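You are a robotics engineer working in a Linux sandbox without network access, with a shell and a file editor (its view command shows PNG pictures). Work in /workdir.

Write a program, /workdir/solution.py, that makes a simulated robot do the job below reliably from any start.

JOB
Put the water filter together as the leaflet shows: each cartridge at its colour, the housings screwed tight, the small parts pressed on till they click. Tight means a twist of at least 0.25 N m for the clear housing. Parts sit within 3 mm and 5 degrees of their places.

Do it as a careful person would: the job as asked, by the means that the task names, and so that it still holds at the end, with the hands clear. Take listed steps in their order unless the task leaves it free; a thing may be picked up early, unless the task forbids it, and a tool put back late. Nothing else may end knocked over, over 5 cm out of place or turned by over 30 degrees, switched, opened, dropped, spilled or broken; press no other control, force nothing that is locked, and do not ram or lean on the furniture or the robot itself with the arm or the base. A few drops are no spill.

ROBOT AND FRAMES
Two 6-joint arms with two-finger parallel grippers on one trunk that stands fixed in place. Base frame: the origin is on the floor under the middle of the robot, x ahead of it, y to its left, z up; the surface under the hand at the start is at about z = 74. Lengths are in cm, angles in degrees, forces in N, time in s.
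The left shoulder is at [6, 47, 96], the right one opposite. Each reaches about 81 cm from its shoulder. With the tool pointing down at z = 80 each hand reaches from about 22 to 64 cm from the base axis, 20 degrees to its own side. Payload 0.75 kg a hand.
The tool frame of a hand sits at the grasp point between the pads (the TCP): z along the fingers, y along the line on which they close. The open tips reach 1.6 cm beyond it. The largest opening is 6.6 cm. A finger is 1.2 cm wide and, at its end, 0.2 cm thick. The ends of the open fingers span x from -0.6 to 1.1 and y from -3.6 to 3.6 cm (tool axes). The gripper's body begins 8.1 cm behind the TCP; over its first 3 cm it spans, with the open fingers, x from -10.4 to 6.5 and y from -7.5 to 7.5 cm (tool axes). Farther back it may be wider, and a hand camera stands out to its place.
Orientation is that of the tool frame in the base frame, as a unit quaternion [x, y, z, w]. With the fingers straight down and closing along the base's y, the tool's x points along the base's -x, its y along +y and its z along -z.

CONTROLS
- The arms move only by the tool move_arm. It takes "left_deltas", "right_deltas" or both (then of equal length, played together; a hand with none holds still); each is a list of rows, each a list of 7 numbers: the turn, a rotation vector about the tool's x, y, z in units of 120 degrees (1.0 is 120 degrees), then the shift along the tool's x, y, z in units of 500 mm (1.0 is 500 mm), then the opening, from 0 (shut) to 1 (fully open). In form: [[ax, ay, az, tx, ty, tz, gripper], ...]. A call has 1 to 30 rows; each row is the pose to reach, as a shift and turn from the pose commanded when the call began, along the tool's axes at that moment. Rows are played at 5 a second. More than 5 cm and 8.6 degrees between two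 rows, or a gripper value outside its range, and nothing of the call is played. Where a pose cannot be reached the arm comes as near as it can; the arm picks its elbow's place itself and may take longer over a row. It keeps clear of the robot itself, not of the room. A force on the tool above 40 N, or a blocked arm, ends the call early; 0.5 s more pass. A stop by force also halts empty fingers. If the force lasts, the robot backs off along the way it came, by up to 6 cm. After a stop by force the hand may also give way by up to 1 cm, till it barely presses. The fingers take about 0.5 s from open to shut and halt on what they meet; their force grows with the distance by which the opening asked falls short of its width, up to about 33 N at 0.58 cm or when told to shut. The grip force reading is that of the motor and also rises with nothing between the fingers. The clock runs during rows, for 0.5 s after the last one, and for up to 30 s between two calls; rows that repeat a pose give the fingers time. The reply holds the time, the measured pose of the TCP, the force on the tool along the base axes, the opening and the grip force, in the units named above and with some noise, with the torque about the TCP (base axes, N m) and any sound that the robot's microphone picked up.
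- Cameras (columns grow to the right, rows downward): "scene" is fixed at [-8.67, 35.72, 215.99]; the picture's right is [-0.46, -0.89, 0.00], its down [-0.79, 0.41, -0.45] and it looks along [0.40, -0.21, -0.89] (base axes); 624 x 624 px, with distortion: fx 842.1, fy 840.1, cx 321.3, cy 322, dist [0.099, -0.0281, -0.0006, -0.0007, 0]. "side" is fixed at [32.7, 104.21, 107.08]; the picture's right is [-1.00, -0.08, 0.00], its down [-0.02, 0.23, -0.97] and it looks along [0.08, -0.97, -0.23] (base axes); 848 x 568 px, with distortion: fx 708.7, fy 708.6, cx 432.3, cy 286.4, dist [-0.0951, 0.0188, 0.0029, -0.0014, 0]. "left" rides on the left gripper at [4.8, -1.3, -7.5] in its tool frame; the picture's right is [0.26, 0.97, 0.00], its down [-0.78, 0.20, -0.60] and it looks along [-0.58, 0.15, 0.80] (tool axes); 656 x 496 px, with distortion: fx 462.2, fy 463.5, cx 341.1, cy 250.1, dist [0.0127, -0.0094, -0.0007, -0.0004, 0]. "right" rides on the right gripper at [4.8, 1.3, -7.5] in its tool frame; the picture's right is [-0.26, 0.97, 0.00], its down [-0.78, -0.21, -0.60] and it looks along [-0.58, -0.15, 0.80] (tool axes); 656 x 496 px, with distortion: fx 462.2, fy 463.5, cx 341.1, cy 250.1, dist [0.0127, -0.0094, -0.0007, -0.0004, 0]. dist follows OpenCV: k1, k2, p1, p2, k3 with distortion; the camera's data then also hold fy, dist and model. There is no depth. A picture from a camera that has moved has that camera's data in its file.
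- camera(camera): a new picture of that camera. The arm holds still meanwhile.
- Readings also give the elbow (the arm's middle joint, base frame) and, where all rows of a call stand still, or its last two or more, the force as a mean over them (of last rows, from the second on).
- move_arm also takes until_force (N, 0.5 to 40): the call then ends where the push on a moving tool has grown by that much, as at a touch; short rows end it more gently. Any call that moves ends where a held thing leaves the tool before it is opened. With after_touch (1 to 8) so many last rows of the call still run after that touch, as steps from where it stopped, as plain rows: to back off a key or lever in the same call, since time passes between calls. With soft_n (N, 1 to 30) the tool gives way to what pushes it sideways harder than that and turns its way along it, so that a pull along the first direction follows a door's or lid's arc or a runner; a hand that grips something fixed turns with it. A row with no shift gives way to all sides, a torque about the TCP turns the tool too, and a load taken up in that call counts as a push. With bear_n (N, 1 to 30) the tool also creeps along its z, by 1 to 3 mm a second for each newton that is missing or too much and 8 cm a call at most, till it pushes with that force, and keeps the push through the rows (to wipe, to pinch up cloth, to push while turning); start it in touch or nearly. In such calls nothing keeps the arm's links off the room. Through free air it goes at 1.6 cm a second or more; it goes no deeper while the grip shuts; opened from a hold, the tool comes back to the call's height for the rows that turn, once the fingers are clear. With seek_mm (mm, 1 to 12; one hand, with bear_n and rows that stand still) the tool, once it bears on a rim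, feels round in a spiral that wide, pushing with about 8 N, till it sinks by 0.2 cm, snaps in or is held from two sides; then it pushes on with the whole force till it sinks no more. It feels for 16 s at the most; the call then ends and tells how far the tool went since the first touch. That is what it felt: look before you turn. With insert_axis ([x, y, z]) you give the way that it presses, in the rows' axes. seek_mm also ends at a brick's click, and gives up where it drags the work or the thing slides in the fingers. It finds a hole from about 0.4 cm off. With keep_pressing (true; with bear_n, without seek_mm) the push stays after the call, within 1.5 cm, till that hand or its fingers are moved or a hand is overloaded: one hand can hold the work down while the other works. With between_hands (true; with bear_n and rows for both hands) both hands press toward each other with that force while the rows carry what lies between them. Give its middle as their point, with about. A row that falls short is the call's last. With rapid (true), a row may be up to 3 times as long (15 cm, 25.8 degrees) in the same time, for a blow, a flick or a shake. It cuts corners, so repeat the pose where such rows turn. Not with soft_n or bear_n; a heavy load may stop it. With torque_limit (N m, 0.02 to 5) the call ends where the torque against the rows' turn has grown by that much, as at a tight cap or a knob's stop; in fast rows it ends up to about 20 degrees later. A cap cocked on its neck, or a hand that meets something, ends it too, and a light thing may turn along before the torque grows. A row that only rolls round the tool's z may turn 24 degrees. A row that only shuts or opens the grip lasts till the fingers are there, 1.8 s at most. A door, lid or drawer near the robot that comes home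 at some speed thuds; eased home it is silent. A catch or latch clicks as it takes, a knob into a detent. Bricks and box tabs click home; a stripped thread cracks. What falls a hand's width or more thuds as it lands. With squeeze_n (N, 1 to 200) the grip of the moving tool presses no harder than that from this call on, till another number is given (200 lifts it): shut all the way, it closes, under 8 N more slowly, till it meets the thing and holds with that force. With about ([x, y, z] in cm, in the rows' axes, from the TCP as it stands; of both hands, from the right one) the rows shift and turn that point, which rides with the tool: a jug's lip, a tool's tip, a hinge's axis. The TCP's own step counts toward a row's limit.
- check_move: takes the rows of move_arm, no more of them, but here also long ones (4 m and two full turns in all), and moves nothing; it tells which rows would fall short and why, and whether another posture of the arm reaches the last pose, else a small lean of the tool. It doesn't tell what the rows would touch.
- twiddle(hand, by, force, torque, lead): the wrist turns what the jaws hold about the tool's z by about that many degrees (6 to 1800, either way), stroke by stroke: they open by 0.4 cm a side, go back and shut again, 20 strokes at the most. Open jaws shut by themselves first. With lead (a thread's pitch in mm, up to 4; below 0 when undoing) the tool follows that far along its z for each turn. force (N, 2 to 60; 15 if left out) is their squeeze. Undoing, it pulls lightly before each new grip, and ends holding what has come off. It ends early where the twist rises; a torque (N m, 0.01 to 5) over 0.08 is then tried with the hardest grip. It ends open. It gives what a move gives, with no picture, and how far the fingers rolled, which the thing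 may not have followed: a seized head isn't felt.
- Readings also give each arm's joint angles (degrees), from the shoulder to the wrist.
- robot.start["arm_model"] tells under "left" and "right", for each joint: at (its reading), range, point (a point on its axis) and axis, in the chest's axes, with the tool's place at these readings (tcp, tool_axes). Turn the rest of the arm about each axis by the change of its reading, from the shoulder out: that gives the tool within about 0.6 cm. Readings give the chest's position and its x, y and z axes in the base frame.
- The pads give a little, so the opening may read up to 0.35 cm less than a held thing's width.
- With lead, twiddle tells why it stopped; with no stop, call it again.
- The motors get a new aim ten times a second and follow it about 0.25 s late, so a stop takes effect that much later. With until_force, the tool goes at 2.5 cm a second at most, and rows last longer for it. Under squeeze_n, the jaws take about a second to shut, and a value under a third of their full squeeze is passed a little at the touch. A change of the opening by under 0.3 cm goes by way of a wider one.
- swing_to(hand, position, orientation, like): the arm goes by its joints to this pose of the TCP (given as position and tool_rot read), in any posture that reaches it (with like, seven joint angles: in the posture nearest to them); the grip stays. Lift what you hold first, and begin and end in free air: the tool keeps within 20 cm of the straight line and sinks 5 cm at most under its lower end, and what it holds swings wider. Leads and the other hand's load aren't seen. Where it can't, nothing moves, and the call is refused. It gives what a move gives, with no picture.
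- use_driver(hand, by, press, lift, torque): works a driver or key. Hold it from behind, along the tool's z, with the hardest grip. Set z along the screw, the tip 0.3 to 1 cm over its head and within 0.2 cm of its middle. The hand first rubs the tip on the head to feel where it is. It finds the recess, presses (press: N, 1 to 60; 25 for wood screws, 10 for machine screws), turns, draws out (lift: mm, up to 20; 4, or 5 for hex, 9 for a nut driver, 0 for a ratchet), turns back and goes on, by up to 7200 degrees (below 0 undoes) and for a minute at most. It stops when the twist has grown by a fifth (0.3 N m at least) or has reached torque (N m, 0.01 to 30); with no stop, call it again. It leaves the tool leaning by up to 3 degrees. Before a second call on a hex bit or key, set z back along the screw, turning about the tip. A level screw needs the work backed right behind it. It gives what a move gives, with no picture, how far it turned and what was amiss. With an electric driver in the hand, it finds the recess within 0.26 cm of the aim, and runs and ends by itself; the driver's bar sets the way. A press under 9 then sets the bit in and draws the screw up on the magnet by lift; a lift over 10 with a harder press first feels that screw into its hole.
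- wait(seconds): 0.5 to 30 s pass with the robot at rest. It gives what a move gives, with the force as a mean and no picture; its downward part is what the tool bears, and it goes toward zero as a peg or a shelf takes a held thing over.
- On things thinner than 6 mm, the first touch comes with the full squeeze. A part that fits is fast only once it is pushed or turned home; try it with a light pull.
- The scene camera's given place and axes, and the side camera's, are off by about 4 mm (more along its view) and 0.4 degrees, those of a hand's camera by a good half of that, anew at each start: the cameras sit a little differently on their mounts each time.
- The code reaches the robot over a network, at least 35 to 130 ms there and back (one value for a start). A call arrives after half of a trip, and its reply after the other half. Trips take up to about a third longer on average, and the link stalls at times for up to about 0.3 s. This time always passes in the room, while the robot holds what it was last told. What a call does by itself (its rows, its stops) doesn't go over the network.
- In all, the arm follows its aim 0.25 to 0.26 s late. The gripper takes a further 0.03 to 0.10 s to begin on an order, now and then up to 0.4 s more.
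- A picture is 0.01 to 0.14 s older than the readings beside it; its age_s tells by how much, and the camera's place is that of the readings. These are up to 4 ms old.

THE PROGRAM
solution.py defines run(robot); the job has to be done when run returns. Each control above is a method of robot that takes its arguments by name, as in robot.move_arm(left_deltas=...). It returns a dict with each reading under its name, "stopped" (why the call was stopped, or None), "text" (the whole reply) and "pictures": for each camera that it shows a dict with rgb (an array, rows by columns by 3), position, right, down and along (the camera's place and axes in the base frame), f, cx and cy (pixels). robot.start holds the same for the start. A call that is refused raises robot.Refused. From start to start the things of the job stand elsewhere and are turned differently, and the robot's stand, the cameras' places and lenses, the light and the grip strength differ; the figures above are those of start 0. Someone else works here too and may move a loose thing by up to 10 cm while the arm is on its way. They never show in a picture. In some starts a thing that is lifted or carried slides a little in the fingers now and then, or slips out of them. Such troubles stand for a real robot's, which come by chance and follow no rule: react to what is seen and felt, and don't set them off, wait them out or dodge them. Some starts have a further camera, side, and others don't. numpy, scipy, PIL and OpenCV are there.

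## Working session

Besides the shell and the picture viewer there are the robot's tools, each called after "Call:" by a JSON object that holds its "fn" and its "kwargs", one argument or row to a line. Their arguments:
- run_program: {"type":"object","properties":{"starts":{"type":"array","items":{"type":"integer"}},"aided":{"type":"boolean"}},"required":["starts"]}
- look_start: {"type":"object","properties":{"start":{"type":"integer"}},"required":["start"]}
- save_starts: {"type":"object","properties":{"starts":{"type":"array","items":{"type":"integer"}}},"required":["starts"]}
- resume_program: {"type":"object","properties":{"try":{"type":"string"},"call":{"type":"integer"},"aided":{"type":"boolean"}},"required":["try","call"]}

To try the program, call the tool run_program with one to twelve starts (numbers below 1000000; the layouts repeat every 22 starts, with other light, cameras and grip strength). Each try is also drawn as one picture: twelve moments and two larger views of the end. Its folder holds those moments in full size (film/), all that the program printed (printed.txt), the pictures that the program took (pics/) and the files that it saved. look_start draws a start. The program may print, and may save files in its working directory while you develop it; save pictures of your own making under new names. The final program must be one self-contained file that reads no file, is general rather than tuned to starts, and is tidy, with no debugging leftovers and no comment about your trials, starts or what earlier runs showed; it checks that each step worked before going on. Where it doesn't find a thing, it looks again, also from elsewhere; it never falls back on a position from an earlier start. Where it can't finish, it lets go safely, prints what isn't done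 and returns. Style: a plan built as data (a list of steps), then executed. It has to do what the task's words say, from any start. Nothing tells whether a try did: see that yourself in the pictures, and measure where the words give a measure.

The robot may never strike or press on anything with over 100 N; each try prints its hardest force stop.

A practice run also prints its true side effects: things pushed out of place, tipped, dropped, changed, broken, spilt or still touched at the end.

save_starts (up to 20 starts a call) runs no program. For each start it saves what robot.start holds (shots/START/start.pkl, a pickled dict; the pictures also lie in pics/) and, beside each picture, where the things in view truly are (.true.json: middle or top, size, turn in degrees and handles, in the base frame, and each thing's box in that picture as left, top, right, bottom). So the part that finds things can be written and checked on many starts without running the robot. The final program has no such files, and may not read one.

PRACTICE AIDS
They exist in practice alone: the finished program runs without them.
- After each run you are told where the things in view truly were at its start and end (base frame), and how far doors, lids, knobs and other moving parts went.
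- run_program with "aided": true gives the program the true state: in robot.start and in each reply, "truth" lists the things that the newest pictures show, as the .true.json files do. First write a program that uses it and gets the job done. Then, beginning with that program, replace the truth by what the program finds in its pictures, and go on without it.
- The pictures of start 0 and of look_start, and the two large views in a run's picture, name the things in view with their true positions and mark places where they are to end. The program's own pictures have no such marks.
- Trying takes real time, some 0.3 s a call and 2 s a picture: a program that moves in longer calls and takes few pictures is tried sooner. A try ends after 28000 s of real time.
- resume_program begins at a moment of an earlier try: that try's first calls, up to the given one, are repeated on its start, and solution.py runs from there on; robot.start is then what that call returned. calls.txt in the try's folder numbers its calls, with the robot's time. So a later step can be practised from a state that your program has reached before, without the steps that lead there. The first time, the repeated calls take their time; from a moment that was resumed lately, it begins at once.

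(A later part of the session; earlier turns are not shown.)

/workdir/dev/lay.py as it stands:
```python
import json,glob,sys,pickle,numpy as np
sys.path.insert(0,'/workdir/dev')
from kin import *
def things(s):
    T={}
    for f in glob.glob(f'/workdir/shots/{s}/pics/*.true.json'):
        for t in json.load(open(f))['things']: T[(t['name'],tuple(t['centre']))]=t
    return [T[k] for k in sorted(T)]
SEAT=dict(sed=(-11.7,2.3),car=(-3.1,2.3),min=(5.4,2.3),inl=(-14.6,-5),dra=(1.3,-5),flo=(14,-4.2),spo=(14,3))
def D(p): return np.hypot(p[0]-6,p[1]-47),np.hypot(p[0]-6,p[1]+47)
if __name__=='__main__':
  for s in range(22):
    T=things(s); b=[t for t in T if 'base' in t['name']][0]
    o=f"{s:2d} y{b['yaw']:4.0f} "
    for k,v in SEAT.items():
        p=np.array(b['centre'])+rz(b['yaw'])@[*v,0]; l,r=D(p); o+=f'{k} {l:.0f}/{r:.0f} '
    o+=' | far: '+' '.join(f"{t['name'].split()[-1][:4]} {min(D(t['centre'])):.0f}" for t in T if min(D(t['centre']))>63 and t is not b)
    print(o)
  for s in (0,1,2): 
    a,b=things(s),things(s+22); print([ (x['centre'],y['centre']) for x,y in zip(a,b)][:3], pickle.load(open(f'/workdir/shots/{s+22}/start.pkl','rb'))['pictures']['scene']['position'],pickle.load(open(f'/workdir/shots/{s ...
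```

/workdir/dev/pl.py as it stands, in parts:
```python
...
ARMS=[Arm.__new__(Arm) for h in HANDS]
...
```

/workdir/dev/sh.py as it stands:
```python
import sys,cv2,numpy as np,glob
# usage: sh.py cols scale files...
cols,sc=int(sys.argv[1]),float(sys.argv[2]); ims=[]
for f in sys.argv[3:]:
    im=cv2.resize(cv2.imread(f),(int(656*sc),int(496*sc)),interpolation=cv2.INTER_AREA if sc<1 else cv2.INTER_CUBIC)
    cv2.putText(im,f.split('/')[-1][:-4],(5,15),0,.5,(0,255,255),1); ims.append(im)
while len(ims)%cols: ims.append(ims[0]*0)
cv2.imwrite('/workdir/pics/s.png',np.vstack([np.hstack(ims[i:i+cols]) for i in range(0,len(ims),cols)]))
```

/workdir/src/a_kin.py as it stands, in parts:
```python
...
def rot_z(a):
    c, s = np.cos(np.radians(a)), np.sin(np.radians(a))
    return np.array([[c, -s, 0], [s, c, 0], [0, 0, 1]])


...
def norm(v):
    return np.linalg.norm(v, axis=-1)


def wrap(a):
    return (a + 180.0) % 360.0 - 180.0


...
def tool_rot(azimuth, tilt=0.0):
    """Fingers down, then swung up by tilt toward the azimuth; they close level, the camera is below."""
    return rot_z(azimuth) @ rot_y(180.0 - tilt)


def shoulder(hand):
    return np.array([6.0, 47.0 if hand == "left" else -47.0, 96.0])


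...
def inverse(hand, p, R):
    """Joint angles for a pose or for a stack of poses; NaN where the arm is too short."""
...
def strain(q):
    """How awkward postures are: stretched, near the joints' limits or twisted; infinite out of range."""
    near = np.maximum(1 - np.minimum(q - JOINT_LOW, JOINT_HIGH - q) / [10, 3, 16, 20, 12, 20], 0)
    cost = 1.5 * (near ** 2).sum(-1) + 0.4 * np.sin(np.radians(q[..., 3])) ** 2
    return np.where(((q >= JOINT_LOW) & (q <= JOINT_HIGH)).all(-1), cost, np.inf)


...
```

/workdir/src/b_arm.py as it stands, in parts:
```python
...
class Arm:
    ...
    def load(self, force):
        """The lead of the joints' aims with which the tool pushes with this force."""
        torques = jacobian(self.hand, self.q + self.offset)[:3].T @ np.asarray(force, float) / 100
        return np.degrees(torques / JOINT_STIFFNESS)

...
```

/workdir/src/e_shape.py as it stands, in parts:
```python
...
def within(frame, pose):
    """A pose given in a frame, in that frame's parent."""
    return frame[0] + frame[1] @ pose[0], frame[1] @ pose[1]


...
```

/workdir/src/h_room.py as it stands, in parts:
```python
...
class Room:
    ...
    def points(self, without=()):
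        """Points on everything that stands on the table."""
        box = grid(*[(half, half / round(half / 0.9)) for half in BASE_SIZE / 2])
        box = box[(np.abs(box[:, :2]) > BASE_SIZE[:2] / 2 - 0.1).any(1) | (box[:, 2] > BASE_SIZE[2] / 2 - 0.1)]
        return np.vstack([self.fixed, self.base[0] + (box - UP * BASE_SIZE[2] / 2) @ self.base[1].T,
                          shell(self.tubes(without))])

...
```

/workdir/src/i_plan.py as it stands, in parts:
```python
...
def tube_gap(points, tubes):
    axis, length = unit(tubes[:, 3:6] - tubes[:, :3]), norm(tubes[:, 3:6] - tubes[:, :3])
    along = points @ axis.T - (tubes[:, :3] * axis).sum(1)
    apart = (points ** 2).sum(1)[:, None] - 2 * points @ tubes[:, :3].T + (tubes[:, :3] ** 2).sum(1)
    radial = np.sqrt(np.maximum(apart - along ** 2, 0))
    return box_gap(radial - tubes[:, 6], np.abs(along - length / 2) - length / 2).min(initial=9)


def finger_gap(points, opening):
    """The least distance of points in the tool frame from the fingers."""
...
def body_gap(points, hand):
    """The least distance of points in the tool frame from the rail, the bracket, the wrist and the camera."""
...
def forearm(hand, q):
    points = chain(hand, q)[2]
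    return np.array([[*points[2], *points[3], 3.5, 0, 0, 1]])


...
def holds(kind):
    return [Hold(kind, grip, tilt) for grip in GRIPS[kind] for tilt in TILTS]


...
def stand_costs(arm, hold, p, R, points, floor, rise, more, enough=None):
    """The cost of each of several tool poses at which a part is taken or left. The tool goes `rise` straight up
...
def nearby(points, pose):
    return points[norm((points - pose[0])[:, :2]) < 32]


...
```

```bash
cd /workdir; cat > /tmp/a.py <<'E'
import sys; sys.path.insert(0,'/workdir/dev')
from pl import *
room=pickle.load(open('/tmp/room_2.pkl','rb'))
for p in room.parts: p.pose=None
for p,s in zip([p for p in room.parts if p.kind=='housing'],SOCKETS): p.seat=(np.r_[s,.4],np.eye(3))
b0=room.base
G=np.array(list(itertools.product(range(-120,30,6),range(10,76,5),range(-165,166,15))))
R=np.array([tool_rot(a,t)@rot_z(r) for a,t,r in G])
for dx,dy in ((0,0),(-1.5,1),(-1.5,4),(-4,3)):
    room.base=(b0[0]+[dx,dy,0],b0[1]); top=within(room.base,(np.r_[POSTS['drain cap'],2.2],np.eye(3)))[0]; P=room.points(); P=P[(norm((P-top)[:,:2])>1.1)&(norm(P-top)<30)]; F=[]
    for y,o in ((0,0),(3.43,6.6),(-3.43,6.6),(1.8,3.3),(-1.8,3.3)):
        p=top-R@[.3,y,1.64]; q=inverse('left',p,R); c=strain(q)
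        for k in np.flatnonzero(np.isfinite(c)):
            L=(P-p[k])@R[k]; g=body_gap(L,'left')
            if g>0: g=min(g,finger_gap(L,o),tube_gap(P,forearm('left',q[k]))); F.append((round(float(g),2),round(float(c[k]),1),y,*G[k].tolist()))
    print(dx,dy,sorted(F)[::-1][:6])
E
python /tmp/a.py; python - <<'E'
import sys; sys.path.insert(0,'/workdir/dev')
from lay import *
for s in (2,3,5): print(s,[(t['name'][-9:],t['centre'][:2]) for t in things(s) if t['name'] in('filter base',)])
E
python dev/sh.py 2 1.0 shots/3/pics/000_scene.png shots/5/pics/000_scene.png
```

```text
0 0 [(0.37, 0.7, -3.43, -72, 75, 90), (0.2, 0.8, 3.43, -72, 65, -105), (0.16, 1.1, 3.43, -72, 60, -105), (0.15, 0.5, 3.43, -72, 55, -90), (0.13, 0.7, 1.8, -72, 55, -105), (0.03, 0.3, 3.43, -72, 60, -90)]
-1.5 1 [(0.92, 0.6, 3.43, -78, 60, -105), (0.86, 1.2, 3.43, -78, 55, -105), (0.8, 1.3, -3.43, -78, 70, 90), (0.78, 0.5, 3.43, -78, 50, -90), (0.59, 1.1, -3.43, -78, 55, 75), (0.55, 1.3, -3.43, -78, 50, 75)]
-1.5 4 [(1.21, 1.5, -3.43, -84, 70, 90), (0.96, 1.7, -3.43, -90, 60, 105), (0.92, 0.3, 3.43, -78, 60, -105), (0.9, 2.2, -3.43, -90, 55, 105), (0.9, 1.4, 3.43, -84, 50, -90), (0.89, 2.6, -3.43, -84, 55, 75)]
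-4 3 [(1.79, 1.7, -3.43, -90, 45, 75), (1.77, 1.8, -3.43, -90, 65, 90), (1.61, 1.8, 1.8, -90, 55, -120), (1.56, 1.6, 3.43, -90, 55, -105), (1.53, 1.5, -3.43, -90, 50, 75), (1.5, 0.3, 3.43, -84, 50, -105)]
2 [('lter base', [60.6, 8.5])]
3 [('lter base', [60.0, 10.2])]
5 [('lter base', [61.4, 11.6])]
```

View /workdir/pics/s.png

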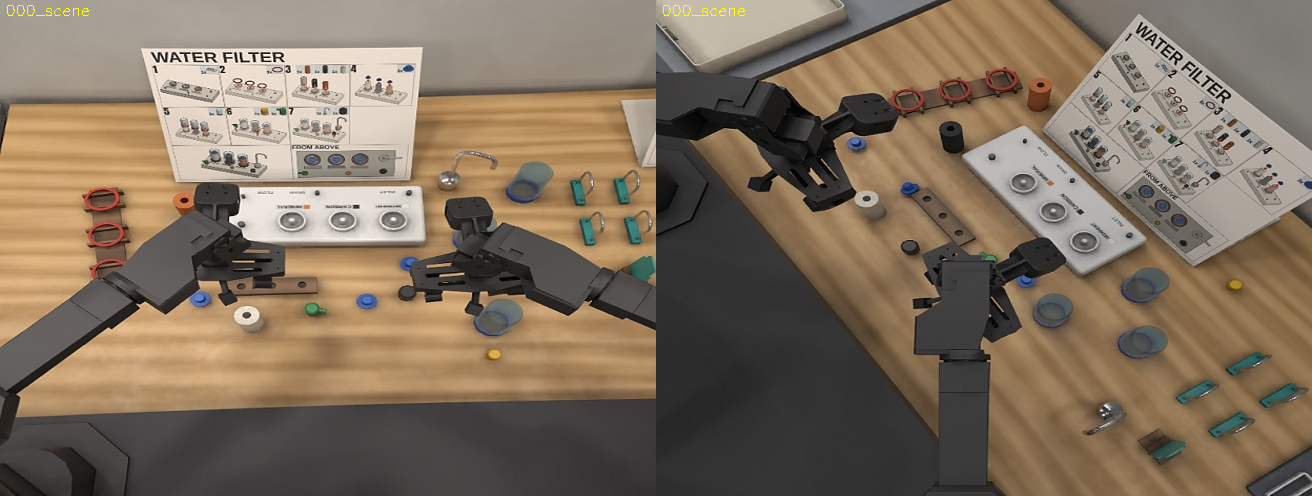

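```bash
cd /workdir; cat > /tmp/a.py <<'E'
import sys; sys.path.insert(0,'/workdir/dev')
from pl import *
for s,so in ((8,2),(0,2),(11,2),(1,1)):
    room=pickle.load(open(f'/tmp/room_{s}.pkl','rb'))
    for p in room.parts: p.pose=None
    for kind,z,rise in (('seal',0,3),('housing',.4,1)):
        if kind=='housing':
            for p,at in zip([p for p in room.parts if p.kind=='housing'],SOCKETS): p.seat=(np.r_[at,.4],np.eye(3))
        pose=(within(room.base,(np.r_[SOCKETS[so],z],np.eye(3)))[0],np.eye(3)); P=room.points(); P=nearby(P[(norm((P-pose[0])[:,:2])>SHAPES[kind][:,6].max()+.1)],pose)
        for a in ARMS:
            for h in holds(kind)[3:9]:
                c=stand_costs(a,h,pose[0]+h.p,h.R,P,room.floor,rise,TO_LEAVE)
                if np.isfinite(c).any(): print(s,kind,a.hand,round(norm((pose[0]-shoulder(a.hand))[:2]),1),h.tilt,{int(wrap(k)):round(float(v),1) for k,v in zip(SPINS,c) if v<9})
E
python /tmp/a.py
```

```text
8 seal left 71.1 55 {-70: 5.3}
8 housing left 71.1 34 {-40: 4.0}
8 housing left 71.1 41 {-60: 1.1, -50: 3.7, -10: 2.4}
8 housing left 71.1 48 {0: 0.8, -70: 5.0, -10: 2.8}
8 housing left 71.1 55 {0: 0.3, -10: 3.1}
8 housing left 71.1 61 {0: 0.4, -10: 3.2}
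8 housing right 75.8 55 {30: 0.4, 40: 0.1, 50: 0.1}
8 housing right 75.8 61 {30: 0.5, 50: 1.1, 60: 0.4}
0 seal right 72.2 41 {40: 4.0}
0 seal right 72.2 48 {40: 4.7, 60: 4.4}
0 housing left 73.2 55 {-10: 3.2}
0 housing left 73.2 61 {-10: 3.1}
0 housing right 72.2 41 {20: 0.6, 30: 0.0, 40: 0.0, 50: 0.0, 60: 0.8}
0 housing right 72.2 48 {10: 0.2, 20: 0.1, 30: 0.1, 40: 0.0, 50: 0.1, 60: 0.1, 70: 0.2}
0 housing right 72.2 55 {10: 0.3, 20: 0.3, 30: 0.5, 40: 1.3, 50: 0.4, 60: 0.3, 70: 0.3}
0 housing right 72.2 61 {10: 0.4, 20: 0.4, 30: 1.0, 50: 1.0, 60: 0.4, 70: 0.4}
11 seal left 71.2 41 {-40: 4.5, -10: 4.5}
11 seal left 71.2 48 {-60: 5.4, -40: 5.0, -10: 4.9}
11 housing left 71.2 41 {0: 2.4, -60: 4.4, -20: 4.4, -10: 0.2}
11 housing left 71.2 48 {0: 0.2, -20: 4.9, -10: 0.3}
11 housing left 71.2 55 {0: 0.3, 10: 0.3, -10: 0.5}
11 housing left 71.2 61 {0: 0.4, 10: 0.3, -10: 0.5}
1 seal left 69.5 34 {-60: 4.7, -20: 4.0}
1 seal left 69.5 41 {-70: 3.9, -60: 4.9, -20: 4.0}
1 seal left 69.5 48 {-70: 4.4, -20: 4.5}
1 seal left 69.5 55 {-70: 4.9, -20: 4.9}
1 seal right 72.7 41 {40: 5.7}
1 seal right 72.7 48 {40: 4.6, 60: 5.1}
1 seal right 72.7 55 {60: 5.1}
1 housing left 69.5 34 {-60: 0.0, -50: 1.0, -40: 3.3}
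1 housing left 69.5 41 {0: 1.3, -80: 6.2, -70: 1.8, -60: 1.7, -10: 0.9}
1 housing left 69.5 48 {0: 0.2, -10: 1.2}
1 housing left 69.5 55 {0: 0.3, -10: 1.3}
1 housing left 69.5 61 {0: 0.4, -10: 1.4}
1 housing right 72.7 55 {10: 1.3}
1 housing right 72.7 61 {10: 1.4}
```

```bash
cd /workdir; ls runs/014_start4 runs/015_start4 | head -40; cat runs/015_start4/solution.py 2>/dev/null; grep -v "^   \[" runs/015_start4/log.txt | head -24 | cut -c1-220
```

```text
runs/014_start4:
calls.pkl
calls.txt
film
film.png
log.txt
pics
printed.txt
solution.py

runs/015_start4:
calls.pkl
calls.txt
ck_138.pkl
ck_57.pkl
film
film.png
log.txt
pics
printed.txt
solution.py
v01.pkl
v01_pre.png
v02.pkl
v02_held.png
v03.pkl
v03_hover.png
v04.pkl
v04_hover.png
v05.pkl
v05_up.png
v06.pkl
v06_up.png
v07.pkl
v07_up.png
v08.pkl
v08_up.png
v09.pkl
v09_up.png
v10.pkl
import sys; sys.path.insert(0,'/workdir/dev')
from exp import *
def run(robot):
    robot=Spy(robot); j=restore(robot,'013_start4',37); h='left'; a=j.A[h]
    t=tr(j,'seal')[0]; pick(j,h,'seal',foot(j,t),16,25,squeeze=15)
    s=lambda z:seat(j,h,SOCKETS[0],z); A=az(h,s(0))
    travel(a,*tool_for(j,s(3),A,25),z=92); relook(j,h)
    go(a,*tool_for(j,s(2),A,25)); relook(j,h); checkpoint(robot,j,'seal hover')
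    for off in ((0,0),(.1,0),(-.1,0),(0,.1),(0,-.1),(.2,0),(-.2,0),(0,.2),(0,-.2),(.3,0),(0,.3)):
        o=rot_z(A)@[*off,0]
        go(a,*tool_for(j,s(2)+o,A,25),step=.5); a.settle(*tool_for(j,s(2)+o,A,25),.05,.15); r0=rel(j,h,s(0))
        go(a,*tool_for(j,s(.7)+o,A,25),step=.25); say(off,r0[0],'->',*rel(j,h,s(0)),a.opening)
        go(a,*tool_for(j,s(2.2)+o,A,25),step=.5); relook(j,h,'up')
    go(a,*tool_for(j,s(2),A,25),step=.5); a.settle(*tool_for(j,s(2),A,25),.05,.15)
    go(a,*tool_for(j,s(.1),A,25),step=.25); say(*rel(j,h,s(0))); relook(j,h,'down')
    a.set_grip(6.6); go(a,a.pose[0]+UP*4,a.pose[1]); shot(j.C[h].look(),[placed(BASE_SHAPE,j.base[h])],'after')
    report(robot,['seal','base']); checkpoint(robot,j,'seal 1')
fit1 [-0.02  0.12 -0.01] 52.71302 56
fit2 [-0.01  0.1  -0.01] 170.34406 198
err [ 0.08  0.01 -0.07] [ 0.02  0.   -0.04]
err [ 0.08  0.01 -0.07] [ 0.02  0.   -0.04]
opening 5.82 [-3.   1.1  0.3] [-0.06  0.02 -0.07] [0.29 0.13 0.18]
held [ 0.55 -0.02  1.55] [-0.06 -0.02 -0.01] [ 1.38 -3.28 -0.04] 68.59983 139 5.82
relook held [ 0.   -0.01 -0.01] [ 0.04  0.14 -0.  ] 72 139 base [-0.12  0.1   0.05] [ 0.   -0.   -0.61] 70 157
relook held [ 0.  0. -0.] [-0.09 -0.05  0.01] 71 139 base [-0.01  0.01 -0.  ] [ 0.    0.   -0.08] 55 149
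== checkpoint 57 t=69.0 real=34 seal hover
(0, 0) [-0.02  0.08  1.97] -> [ 0.   -0.    0.95] [-0.01  0.21 57.3 ] [-1.39 -0.13  2.1 ] 5.82
relook held [ 0.02  0.   -0.  ] [ 0.07  2.95 -0.  ] 75 138 base [ 0.01 -0.01 -0.01] [0.   0.   0.01] 60 146
(0.1, 0) [ 0.27 -0.07  1.9 ] -> [ 0.31 -0.01  1.  ] [-0.78 -0.2  57.29] [ 0.49 -0.54  2.6 ] 5.82
relook held [-0.03  0.02  0.01] [ 0.06 -0.41 -0.01] 34 137 base [-0.03  0.02 -0.01] [ 0.    0.   -0.07] 61 148
(-0.1, 0) [-0.13 -0.01  2.02] -> [-0.08 -0.03  0.89] [-0.05  0.23 57.3 ] [1.93 0.84 1.6 ] 5.82
relook held [-0.02 -0.01  0.06] [-0.32  0.2   0.04] 27 138 base [-0.   -0.    0.01] [ 0.   -0.   -0.01] 51 151
(0, 0.1) [-0.05  0.11  2.06] -> [0.02 0.03 1.09] [-0.13 -0.1  57.3 ] [-2.91 -0.88  7.2 ] 5.7
relook held [-0.02  0.    0.  ] [ 0.64 -0.21 -0.07] 39 136 base [-0.02 -0.02 -0.  ] [ 0.    0.   -0.01] 54 155
(0, -0.1) [ 0.03 -0.09  2.11] -> [0.02 0.02 1.01] [-0.15 -0.14 57.3 ] [-3.08  1.71  7.6 ] 5.71
relook held [-0.02 -0.01 -0.03] [-0.2   0.25  0.02] 31 136 base [0.04 0.01 0.01] [0.   0.   0.01] 61 153
(0.2, 0) [0.21 0.2  1.96] -> [ 0.38 -0.01  1.13] [-0.35 -0.02 57.3 ] [-0.81 -0.18  4.5 ] 5.7
relook held [ 0.01  0.01 -0.01] [ 0.12  1.06 -0.01] 30 136 base [-0.01 -0.02 -0.02] [ 0.   -0.   -0.06] 49 143
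(-0.2, 0) [-0.06  0.01  2.  ] -> [-0.05  0.    1.1 ] [-0.48  0.04 57.3 ] [ 0.18 -0.58  2.6 ] 5.7
relook held [ 0.01 -0.01 -0.01] [-0.21 -0.41  0.02] 28 136 base [ 0.02  0.01 -0.02] [0.   0.   0.01] 53 151
(0, 0.2) [-0.04  0.23  2.02] -> [0.2  0.07 1.16] [-0.33  0.02 57.3 ] [-3.76  0.15  4.7 ] 5.7
```

```bash
cd /workdir; ls; ls runs; wc -l src/* dev/*; cat src/a_kin.py src/b_arm.py
```

```text
dev
pics
runs
shots
solution.py
src
start0
tbl.py
002_start1
004_start0
005_start0
006_start0
007_start3
008_start3
009_start25
009_start3
009_start47
010_start25
010_start3
011_start0
012_start1
012_start11
012_start2
012_start8
012_start9
013_start4
014_start4
015_start4
016_start4
017_start4
018_start4
019_start4
020_start4
021_start4
022_start4
023_start4
    116 src/a_kin.py
    123 src/b_arm.py
    103 src/c_view.py
    166 src/d_calib.py
    153 src/e_shape.py
     67 src/f_parts.py
    151 src/g_find.py
    126 src/h_room.py
    176 src/i_plan.py
      0 dev/__pycache__
     20 dev/all.py
     69 dev/ba.py
     23 dev/basefit.py
      7 dev/cal.py
      0 dev/cal3.pkl
     36 dev/colours.py
    101 dev/exp.py
     22 dev/fd.py
     48 dev/fingers.pkl
     29 dev/fingers.py
     18 dev/fingers2.py
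     39 dev/fit.py
     54 dev/fit2.py
     10 dev/geo.py
     41 dev/geomfit.py
     29 dev/grip.py
     27 dev/hook.py
     43 dev/kin.py
     20 dev/lay.py
     51 dev/mv.py
     23 dev/partfit.py
     28 dev/pl.py
      7 dev/plot.py
     26 dev/s3.py
      8 dev/sh.py
     11 dev/sheet.py
     28 dev/sv.py
     26 dev/t.py
   2025 total
import copy
import functools
import itertools

import cv2
import numpy as np
from scipy.linalg import block_diag
from scipy.sparse import coo_matrix
from scipy.sparse.csgraph import connected_components
from scipy.spatial import cKDTree
from scipy.spatial.transform import Rotation

# ---------------------------------------------------------------- kinematics
# Lengths are in cm, angles in degrees, forces in N. A pose is (position, rotation matrix).

TABLE = 74.0
UP = np.array([0.0, 0.0, 1.0])
HANDS = ("left", "right")
UPPER_ARM, ARM_CRANK, FOREARM, TOOL_LENGTH = 30.594, 11.31, 30.0, 20.0
JOINT_LOW = np.array([-150.0, -60.0, 16.0, -160.0, 8.0, -165.0])
JOINT_HIGH = np.array([150.0, 68.0, 160.0, 160.0, 122.0, 165.0])
JOINT_STOP = np.array([170.0, 69.8, 168.0, 170.0, 126.0, 169.8])
JOINT_STIFFNESS = np.array([43.0, 265.0, 227.0, 10.0, 37.0, 10.4])  # N m per rad
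FULL_OPENING = 6.6


def rot_z(a):
    c, s = np.cos(np.radians(a)), np.sin(np.radians(a))
    return np.array([[c, -s, 0], [s, c, 0], [0, 0, 1]])


def rot_y(a):
    c, s = np.cos(np.radians(a)), np.sin(np.radians(a))
    return np.array([[c, 0, s], [0, 1, 0], [-s, 0, c]])


def rot_vec(v):
    return cv2.Rodrigues(np.radians(np.asarray(v, float)))[0]


def turn_of(R):
    return Rotation.from_matrix(R).as_rotvec(degrees=True)


def norm(v):
    return np.linalg.norm(v, axis=-1)


def wrap(a):
    return (a + 180.0) % 360.0 - 180.0


def bearing(v):
    return np.degrees(np.arctan2(v[1], v[0]))


def heading(a):
    return rot_z(a)[:, 0]


def tool_rot(azimuth, tilt=0.0):
    """Fingers down, then swung up by tilt toward the azimuth; they close level, the camera is below."""
    return rot_z(azimuth) @ rot_y(180.0 - tilt)


def shoulder(hand):
    return np.array([6.0, 47.0 if hand == "left" else -47.0, 96.0])


def chain(hand, q):
    """The tool's pose, and a point and the axis of each joint."""
    s = shoulder(hand)
    waist = rot_z(q[0])
    elbow = s + UPPER_ARM * (waist @ rot_y(q[1] + ARM_CRANK))[:, 2]
    fore = waist @ rot_y(q[1] + q[2])
    wrist = elbow + FOREARM * fore[:, 2]
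    rolled = fore @ rot_z(q[3])
    bent = rolled @ rot_y(q[4])
    R = bent @ rot_z(q[5])
    points = np.array([s, s, elbow, wrist, wrist, wrist])
    axes = np.array([UP, waist[:, 1], waist[:, 1], fore[:, 2], rolled[:, 1], bent[:, 2]])
    return wrist + TOOL_LENGTH * R[:, 2], R, points, axes


def forward(hand, q):
    return chain(hand, q)[:2]


def jacobian(hand, q):
    """Shift (cm) and turn (rad) of the tool for one radian of each joint."""
    p, _, points, axes = chain(hand, q)
    return np.vstack([np.cross(axes, p - points).T, axes.T])


def inverse(hand, p, R):
    """Joint angles for a pose or for a stack of poses; NaN where the arm is too short."""
    x, y, z = np.moveaxis(p - TOOL_LENGTH * R[..., 2] - shoulder(hand), -1, 0)
    cosine = (x * x + y * y + z * z - UPPER_ARM ** 2 - FOREARM ** 2) / (2 * UPPER_ARM * FOREARM)
    bend, waist = np.arccos(np.where(np.abs(cosine) <= 1, cosine, np.nan)), np.arctan2(y, x)
    lean = np.arctan2(np.hypot(x, y), z) - np.arctan2(FOREARM * np.sin(bend), UPPER_ARM + FOREARM * cosine)
    c0, s0, c, s = np.cos(waist), np.sin(waist), np.cos(lean + bend), np.sin(lean + bend)
    M = np.moveaxis([[c0 * c, s0 * c, -s], [-s0, c0, 0 * c], [c0 * s, s0 * s, c]], (0, 1), (-2, -1)) @ R
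    angles = [waist, lean, bend, np.arctan2(M[..., 1, 2], M[..., 0, 2]), np.arccos(np.clip(M[..., 2, 2], -1, 1)),
              np.arctan2(M[..., 2, 1], -M[..., 2, 0])]
    return np.degrees(np.stack(angles, -1)) + [0, -ARM_CRANK, ARM_CRANK, 0, 0, 0]


def strain(q):
    """How awkward postures are: stretched, near the joints' limits or twisted; infinite out of range."""
    near = np.maximum(1 - np.minimum(q - JOINT_LOW, JOINT_HIGH - q) / [10, 3, 16, 20, 12, 20], 0)
    cost = 1.5 * (near ** 2).sum(-1) + 0.4 * np.sin(np.radians(q[..., 3])) ** 2
    return np.where(((q >= JOINT_LOW) & (q <= JOINT_HIGH)).all(-1), cost, np.inf)


class Trouble(Exception):
    """A step did not work as it should."""


# ---------------------------------------------------------------- one arm

class Arm:
    """Moves one arm in true poses: the joints' zero errors, their sag and their friction are allowed for."""

    def __init__(self, robot, hand):
        self.robot, self.hand = robot, hand
        self.offset = np.zeros(6)  # true joint angles less their readings
        self.bias = np.zeros(6)  # what the model of sag and friction has been seen to miss
        self.way = np.zeros(6)  # the side from which each joint last arrived
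        self.heard = ""
        self.read(robot.start)
        self.aim = self.q.copy()
        self.grip = 1.0

    def read(self, reply):
        j = reply[self.hand + "_joint angles"]
        side = -1.0 if self.hand == "left" else 1.0
        q = np.array([side * j[0], j[1], j[3], side * j[4], j[5], side * j[6]])
        J = np.radians(jacobian(self.hand, q)[:3])
        miss = np.array(reply[self.hand + "_position"]) - forward(self.hand, q)[0]
        self.q = q + J.T @ np.linalg.solve(J @ J.T + 0.1 * np.eye(3), miss)
        self.opening = reply[self.hand + "_opening"]
        self.force = np.array(reply[self.hand + "_contact_force"])
        self.torque = np.array(reply[self.hand + "_torque"])

    @property
    def pose(self):
        return forward(self.hand, self.q + self.offset)

    def solve(self, p, R):
        """The readings at which the tool truly has this pose, or None if they are out of range."""
        q = inverse(self.hand, np.asarray(p, float), R) - self.offset
        return q if np.all(q >= JOINT_LOW) and np.all(q <= JOINT_HIGH) else None

    def aim_for(self, q, way):
        """The aim that brings the joints to q against gravity and friction."""
        out = norm((chain(self.hand, q)[2][3] - shoulder(self.hand))[:2])
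        sag = np.array([0, 0.0265 * out, 0.35, 0, 0.004 * out, 0])
        slack = np.array([0.17, 0.2 + 0.0125 * out, 0.32, 0.13, 0.12, 0.08])
        return q - sag + way * slack + self.bias

    def swing(self, p, R):
        """Goes through free air to a pose as read, after which the command is known exactly."""
        self.read(self.robot.swing_to(hand=self.hand, position=[float(v) for v in p],
                                      orientation=Rotation.from_matrix(R).as_quat().tolist()))
        self.aim, self.bias = inverse(self.hand, p, R), np.zeros(6)

    def send(self, aims, grip=None, **options):
        """Plays a row for each set of joint aims, more where they lie far apart; tells if all were played."""
        self.grip = self.grip if grip is None else grip
        steps, last = [], self.aim
        for aim in aims:
            aim = np.minimum(aim, JOINT_STOP)
            steps += self.arc(last, aim, 4.8, 8.2)
            last = aim
        for k in range(0, len(steps), 30):
            p0, R0 = forward(self.hand, self.aim)
            poses = [forward(self.hand, aim) for aim in steps[k:k + 30]]
            rows = [[float(v) for v in (*turn_of(R0.T @ R) / 120, *R0.T @ (p - p0) / 50, self.grip)]
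                    for p, R in poses]
            reply = self.robot.move_arm(**{self.hand + "_deltas": rows}, **options)
            self.read(reply)
            self.heard += str(reply.get("heard", ""))
            if reply["stopped"]:
                self.aim = self.q.copy()
                return False
            self.aim = steps[k:k + 30][-1]
        return True

    def follow(self, path, rest=0, **options):
        """Follows a list of joint readings, a row each, with the aim kept ahead by the friction."""
        aims, last = [], self.q
        for q in path:
            self.way = np.clip(0.5 * self.way + (q - last) / 0.12, -1, 1)
            aims.append(self.aim_for(q, self.way))
            last = q
        return self.send(aims + aims[-1:] * rest, **options)

    def line(self, start, end, step=3.8, turn=6.5):
        """Joint readings along a straight line between two poses, or None if it leaves the arm's reach."""
        (p0, R0), (p1, R1) = start, end
        v = turn_of(R0.T @ R1)
        count = int(np.ceil(max(norm(p1 - p0) / step, norm(v) / turn, 1)))
        path = [self.solve(p0 + (p1 - p0) * t, R0 @ rot_vec(v * t)) for t in np.arange(1, count + 1) / count]
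        return None if any(q is None for q in path) else path

    def arc(self, q0, q1, step=3.8, turn=6.5):
        """Joint readings that run evenly from one posture to another."""
        marks = np.linspace(0, 1, 2 + int(np.abs(q1 - q0).max() / 4))
        poses = [forward(self.hand, q0 + (q1 - q0) * t) for t in marks]
        least = np.abs(q1 - q0).max() / (len(marks) - 1) / (1.8 * turn) + 1e-6
        cost = [max(norm(b[0] - a[0]) / step, norm(turn_of(a[1].T @ b[1])) / turn, least)
                for a, b in itertools.pairwise(poses)]
        done = np.r_[0, np.cumsum(cost)]
        count = int(np.ceil(done[-1]))
        return [q0 + (q1 - q0) * t for t in np.interp(np.arange(1, count + 1) / count * done[-1], done, marks)]

    def error(self, p, R):
        here, turned = self.pose
        return p - here, turn_of(R @ turned.T)

    def settle(self, p, R, across=0.09, height=0.2, tries=4):
        """Corrects the pose in free air till it is within the tolerances."""
        q = self.solve(p, R)
        for _ in range(tries):
            shift, turn = self.error(p, R)
            if q is None or norm(shift[:2]) < across and abs(shift[2]) < height and norm(turn) < 1.0:
                return
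            miss = q - self.q
            self.bias += 0.5 * miss
            self.way = np.where(np.abs(miss) > 0.1, np.sign(miss), self.way)
            self.send([self.aim_for(q, self.way)] * 2)

    def load(self, force):
        """The lead of the joints' aims with which the tool pushes with this force."""
        torques = jacobian(self.hand, self.q + self.offset)[:3].T @ np.asarray(force, float) / 100
        return np.degrees(torques / JOINT_STIFFNESS)

    def set_grip(self, width, **options):
        self.send([self.aim], min(width / FULL_OPENING, 1.0), **options)wc: dev/__pycache__: Is a directory
```

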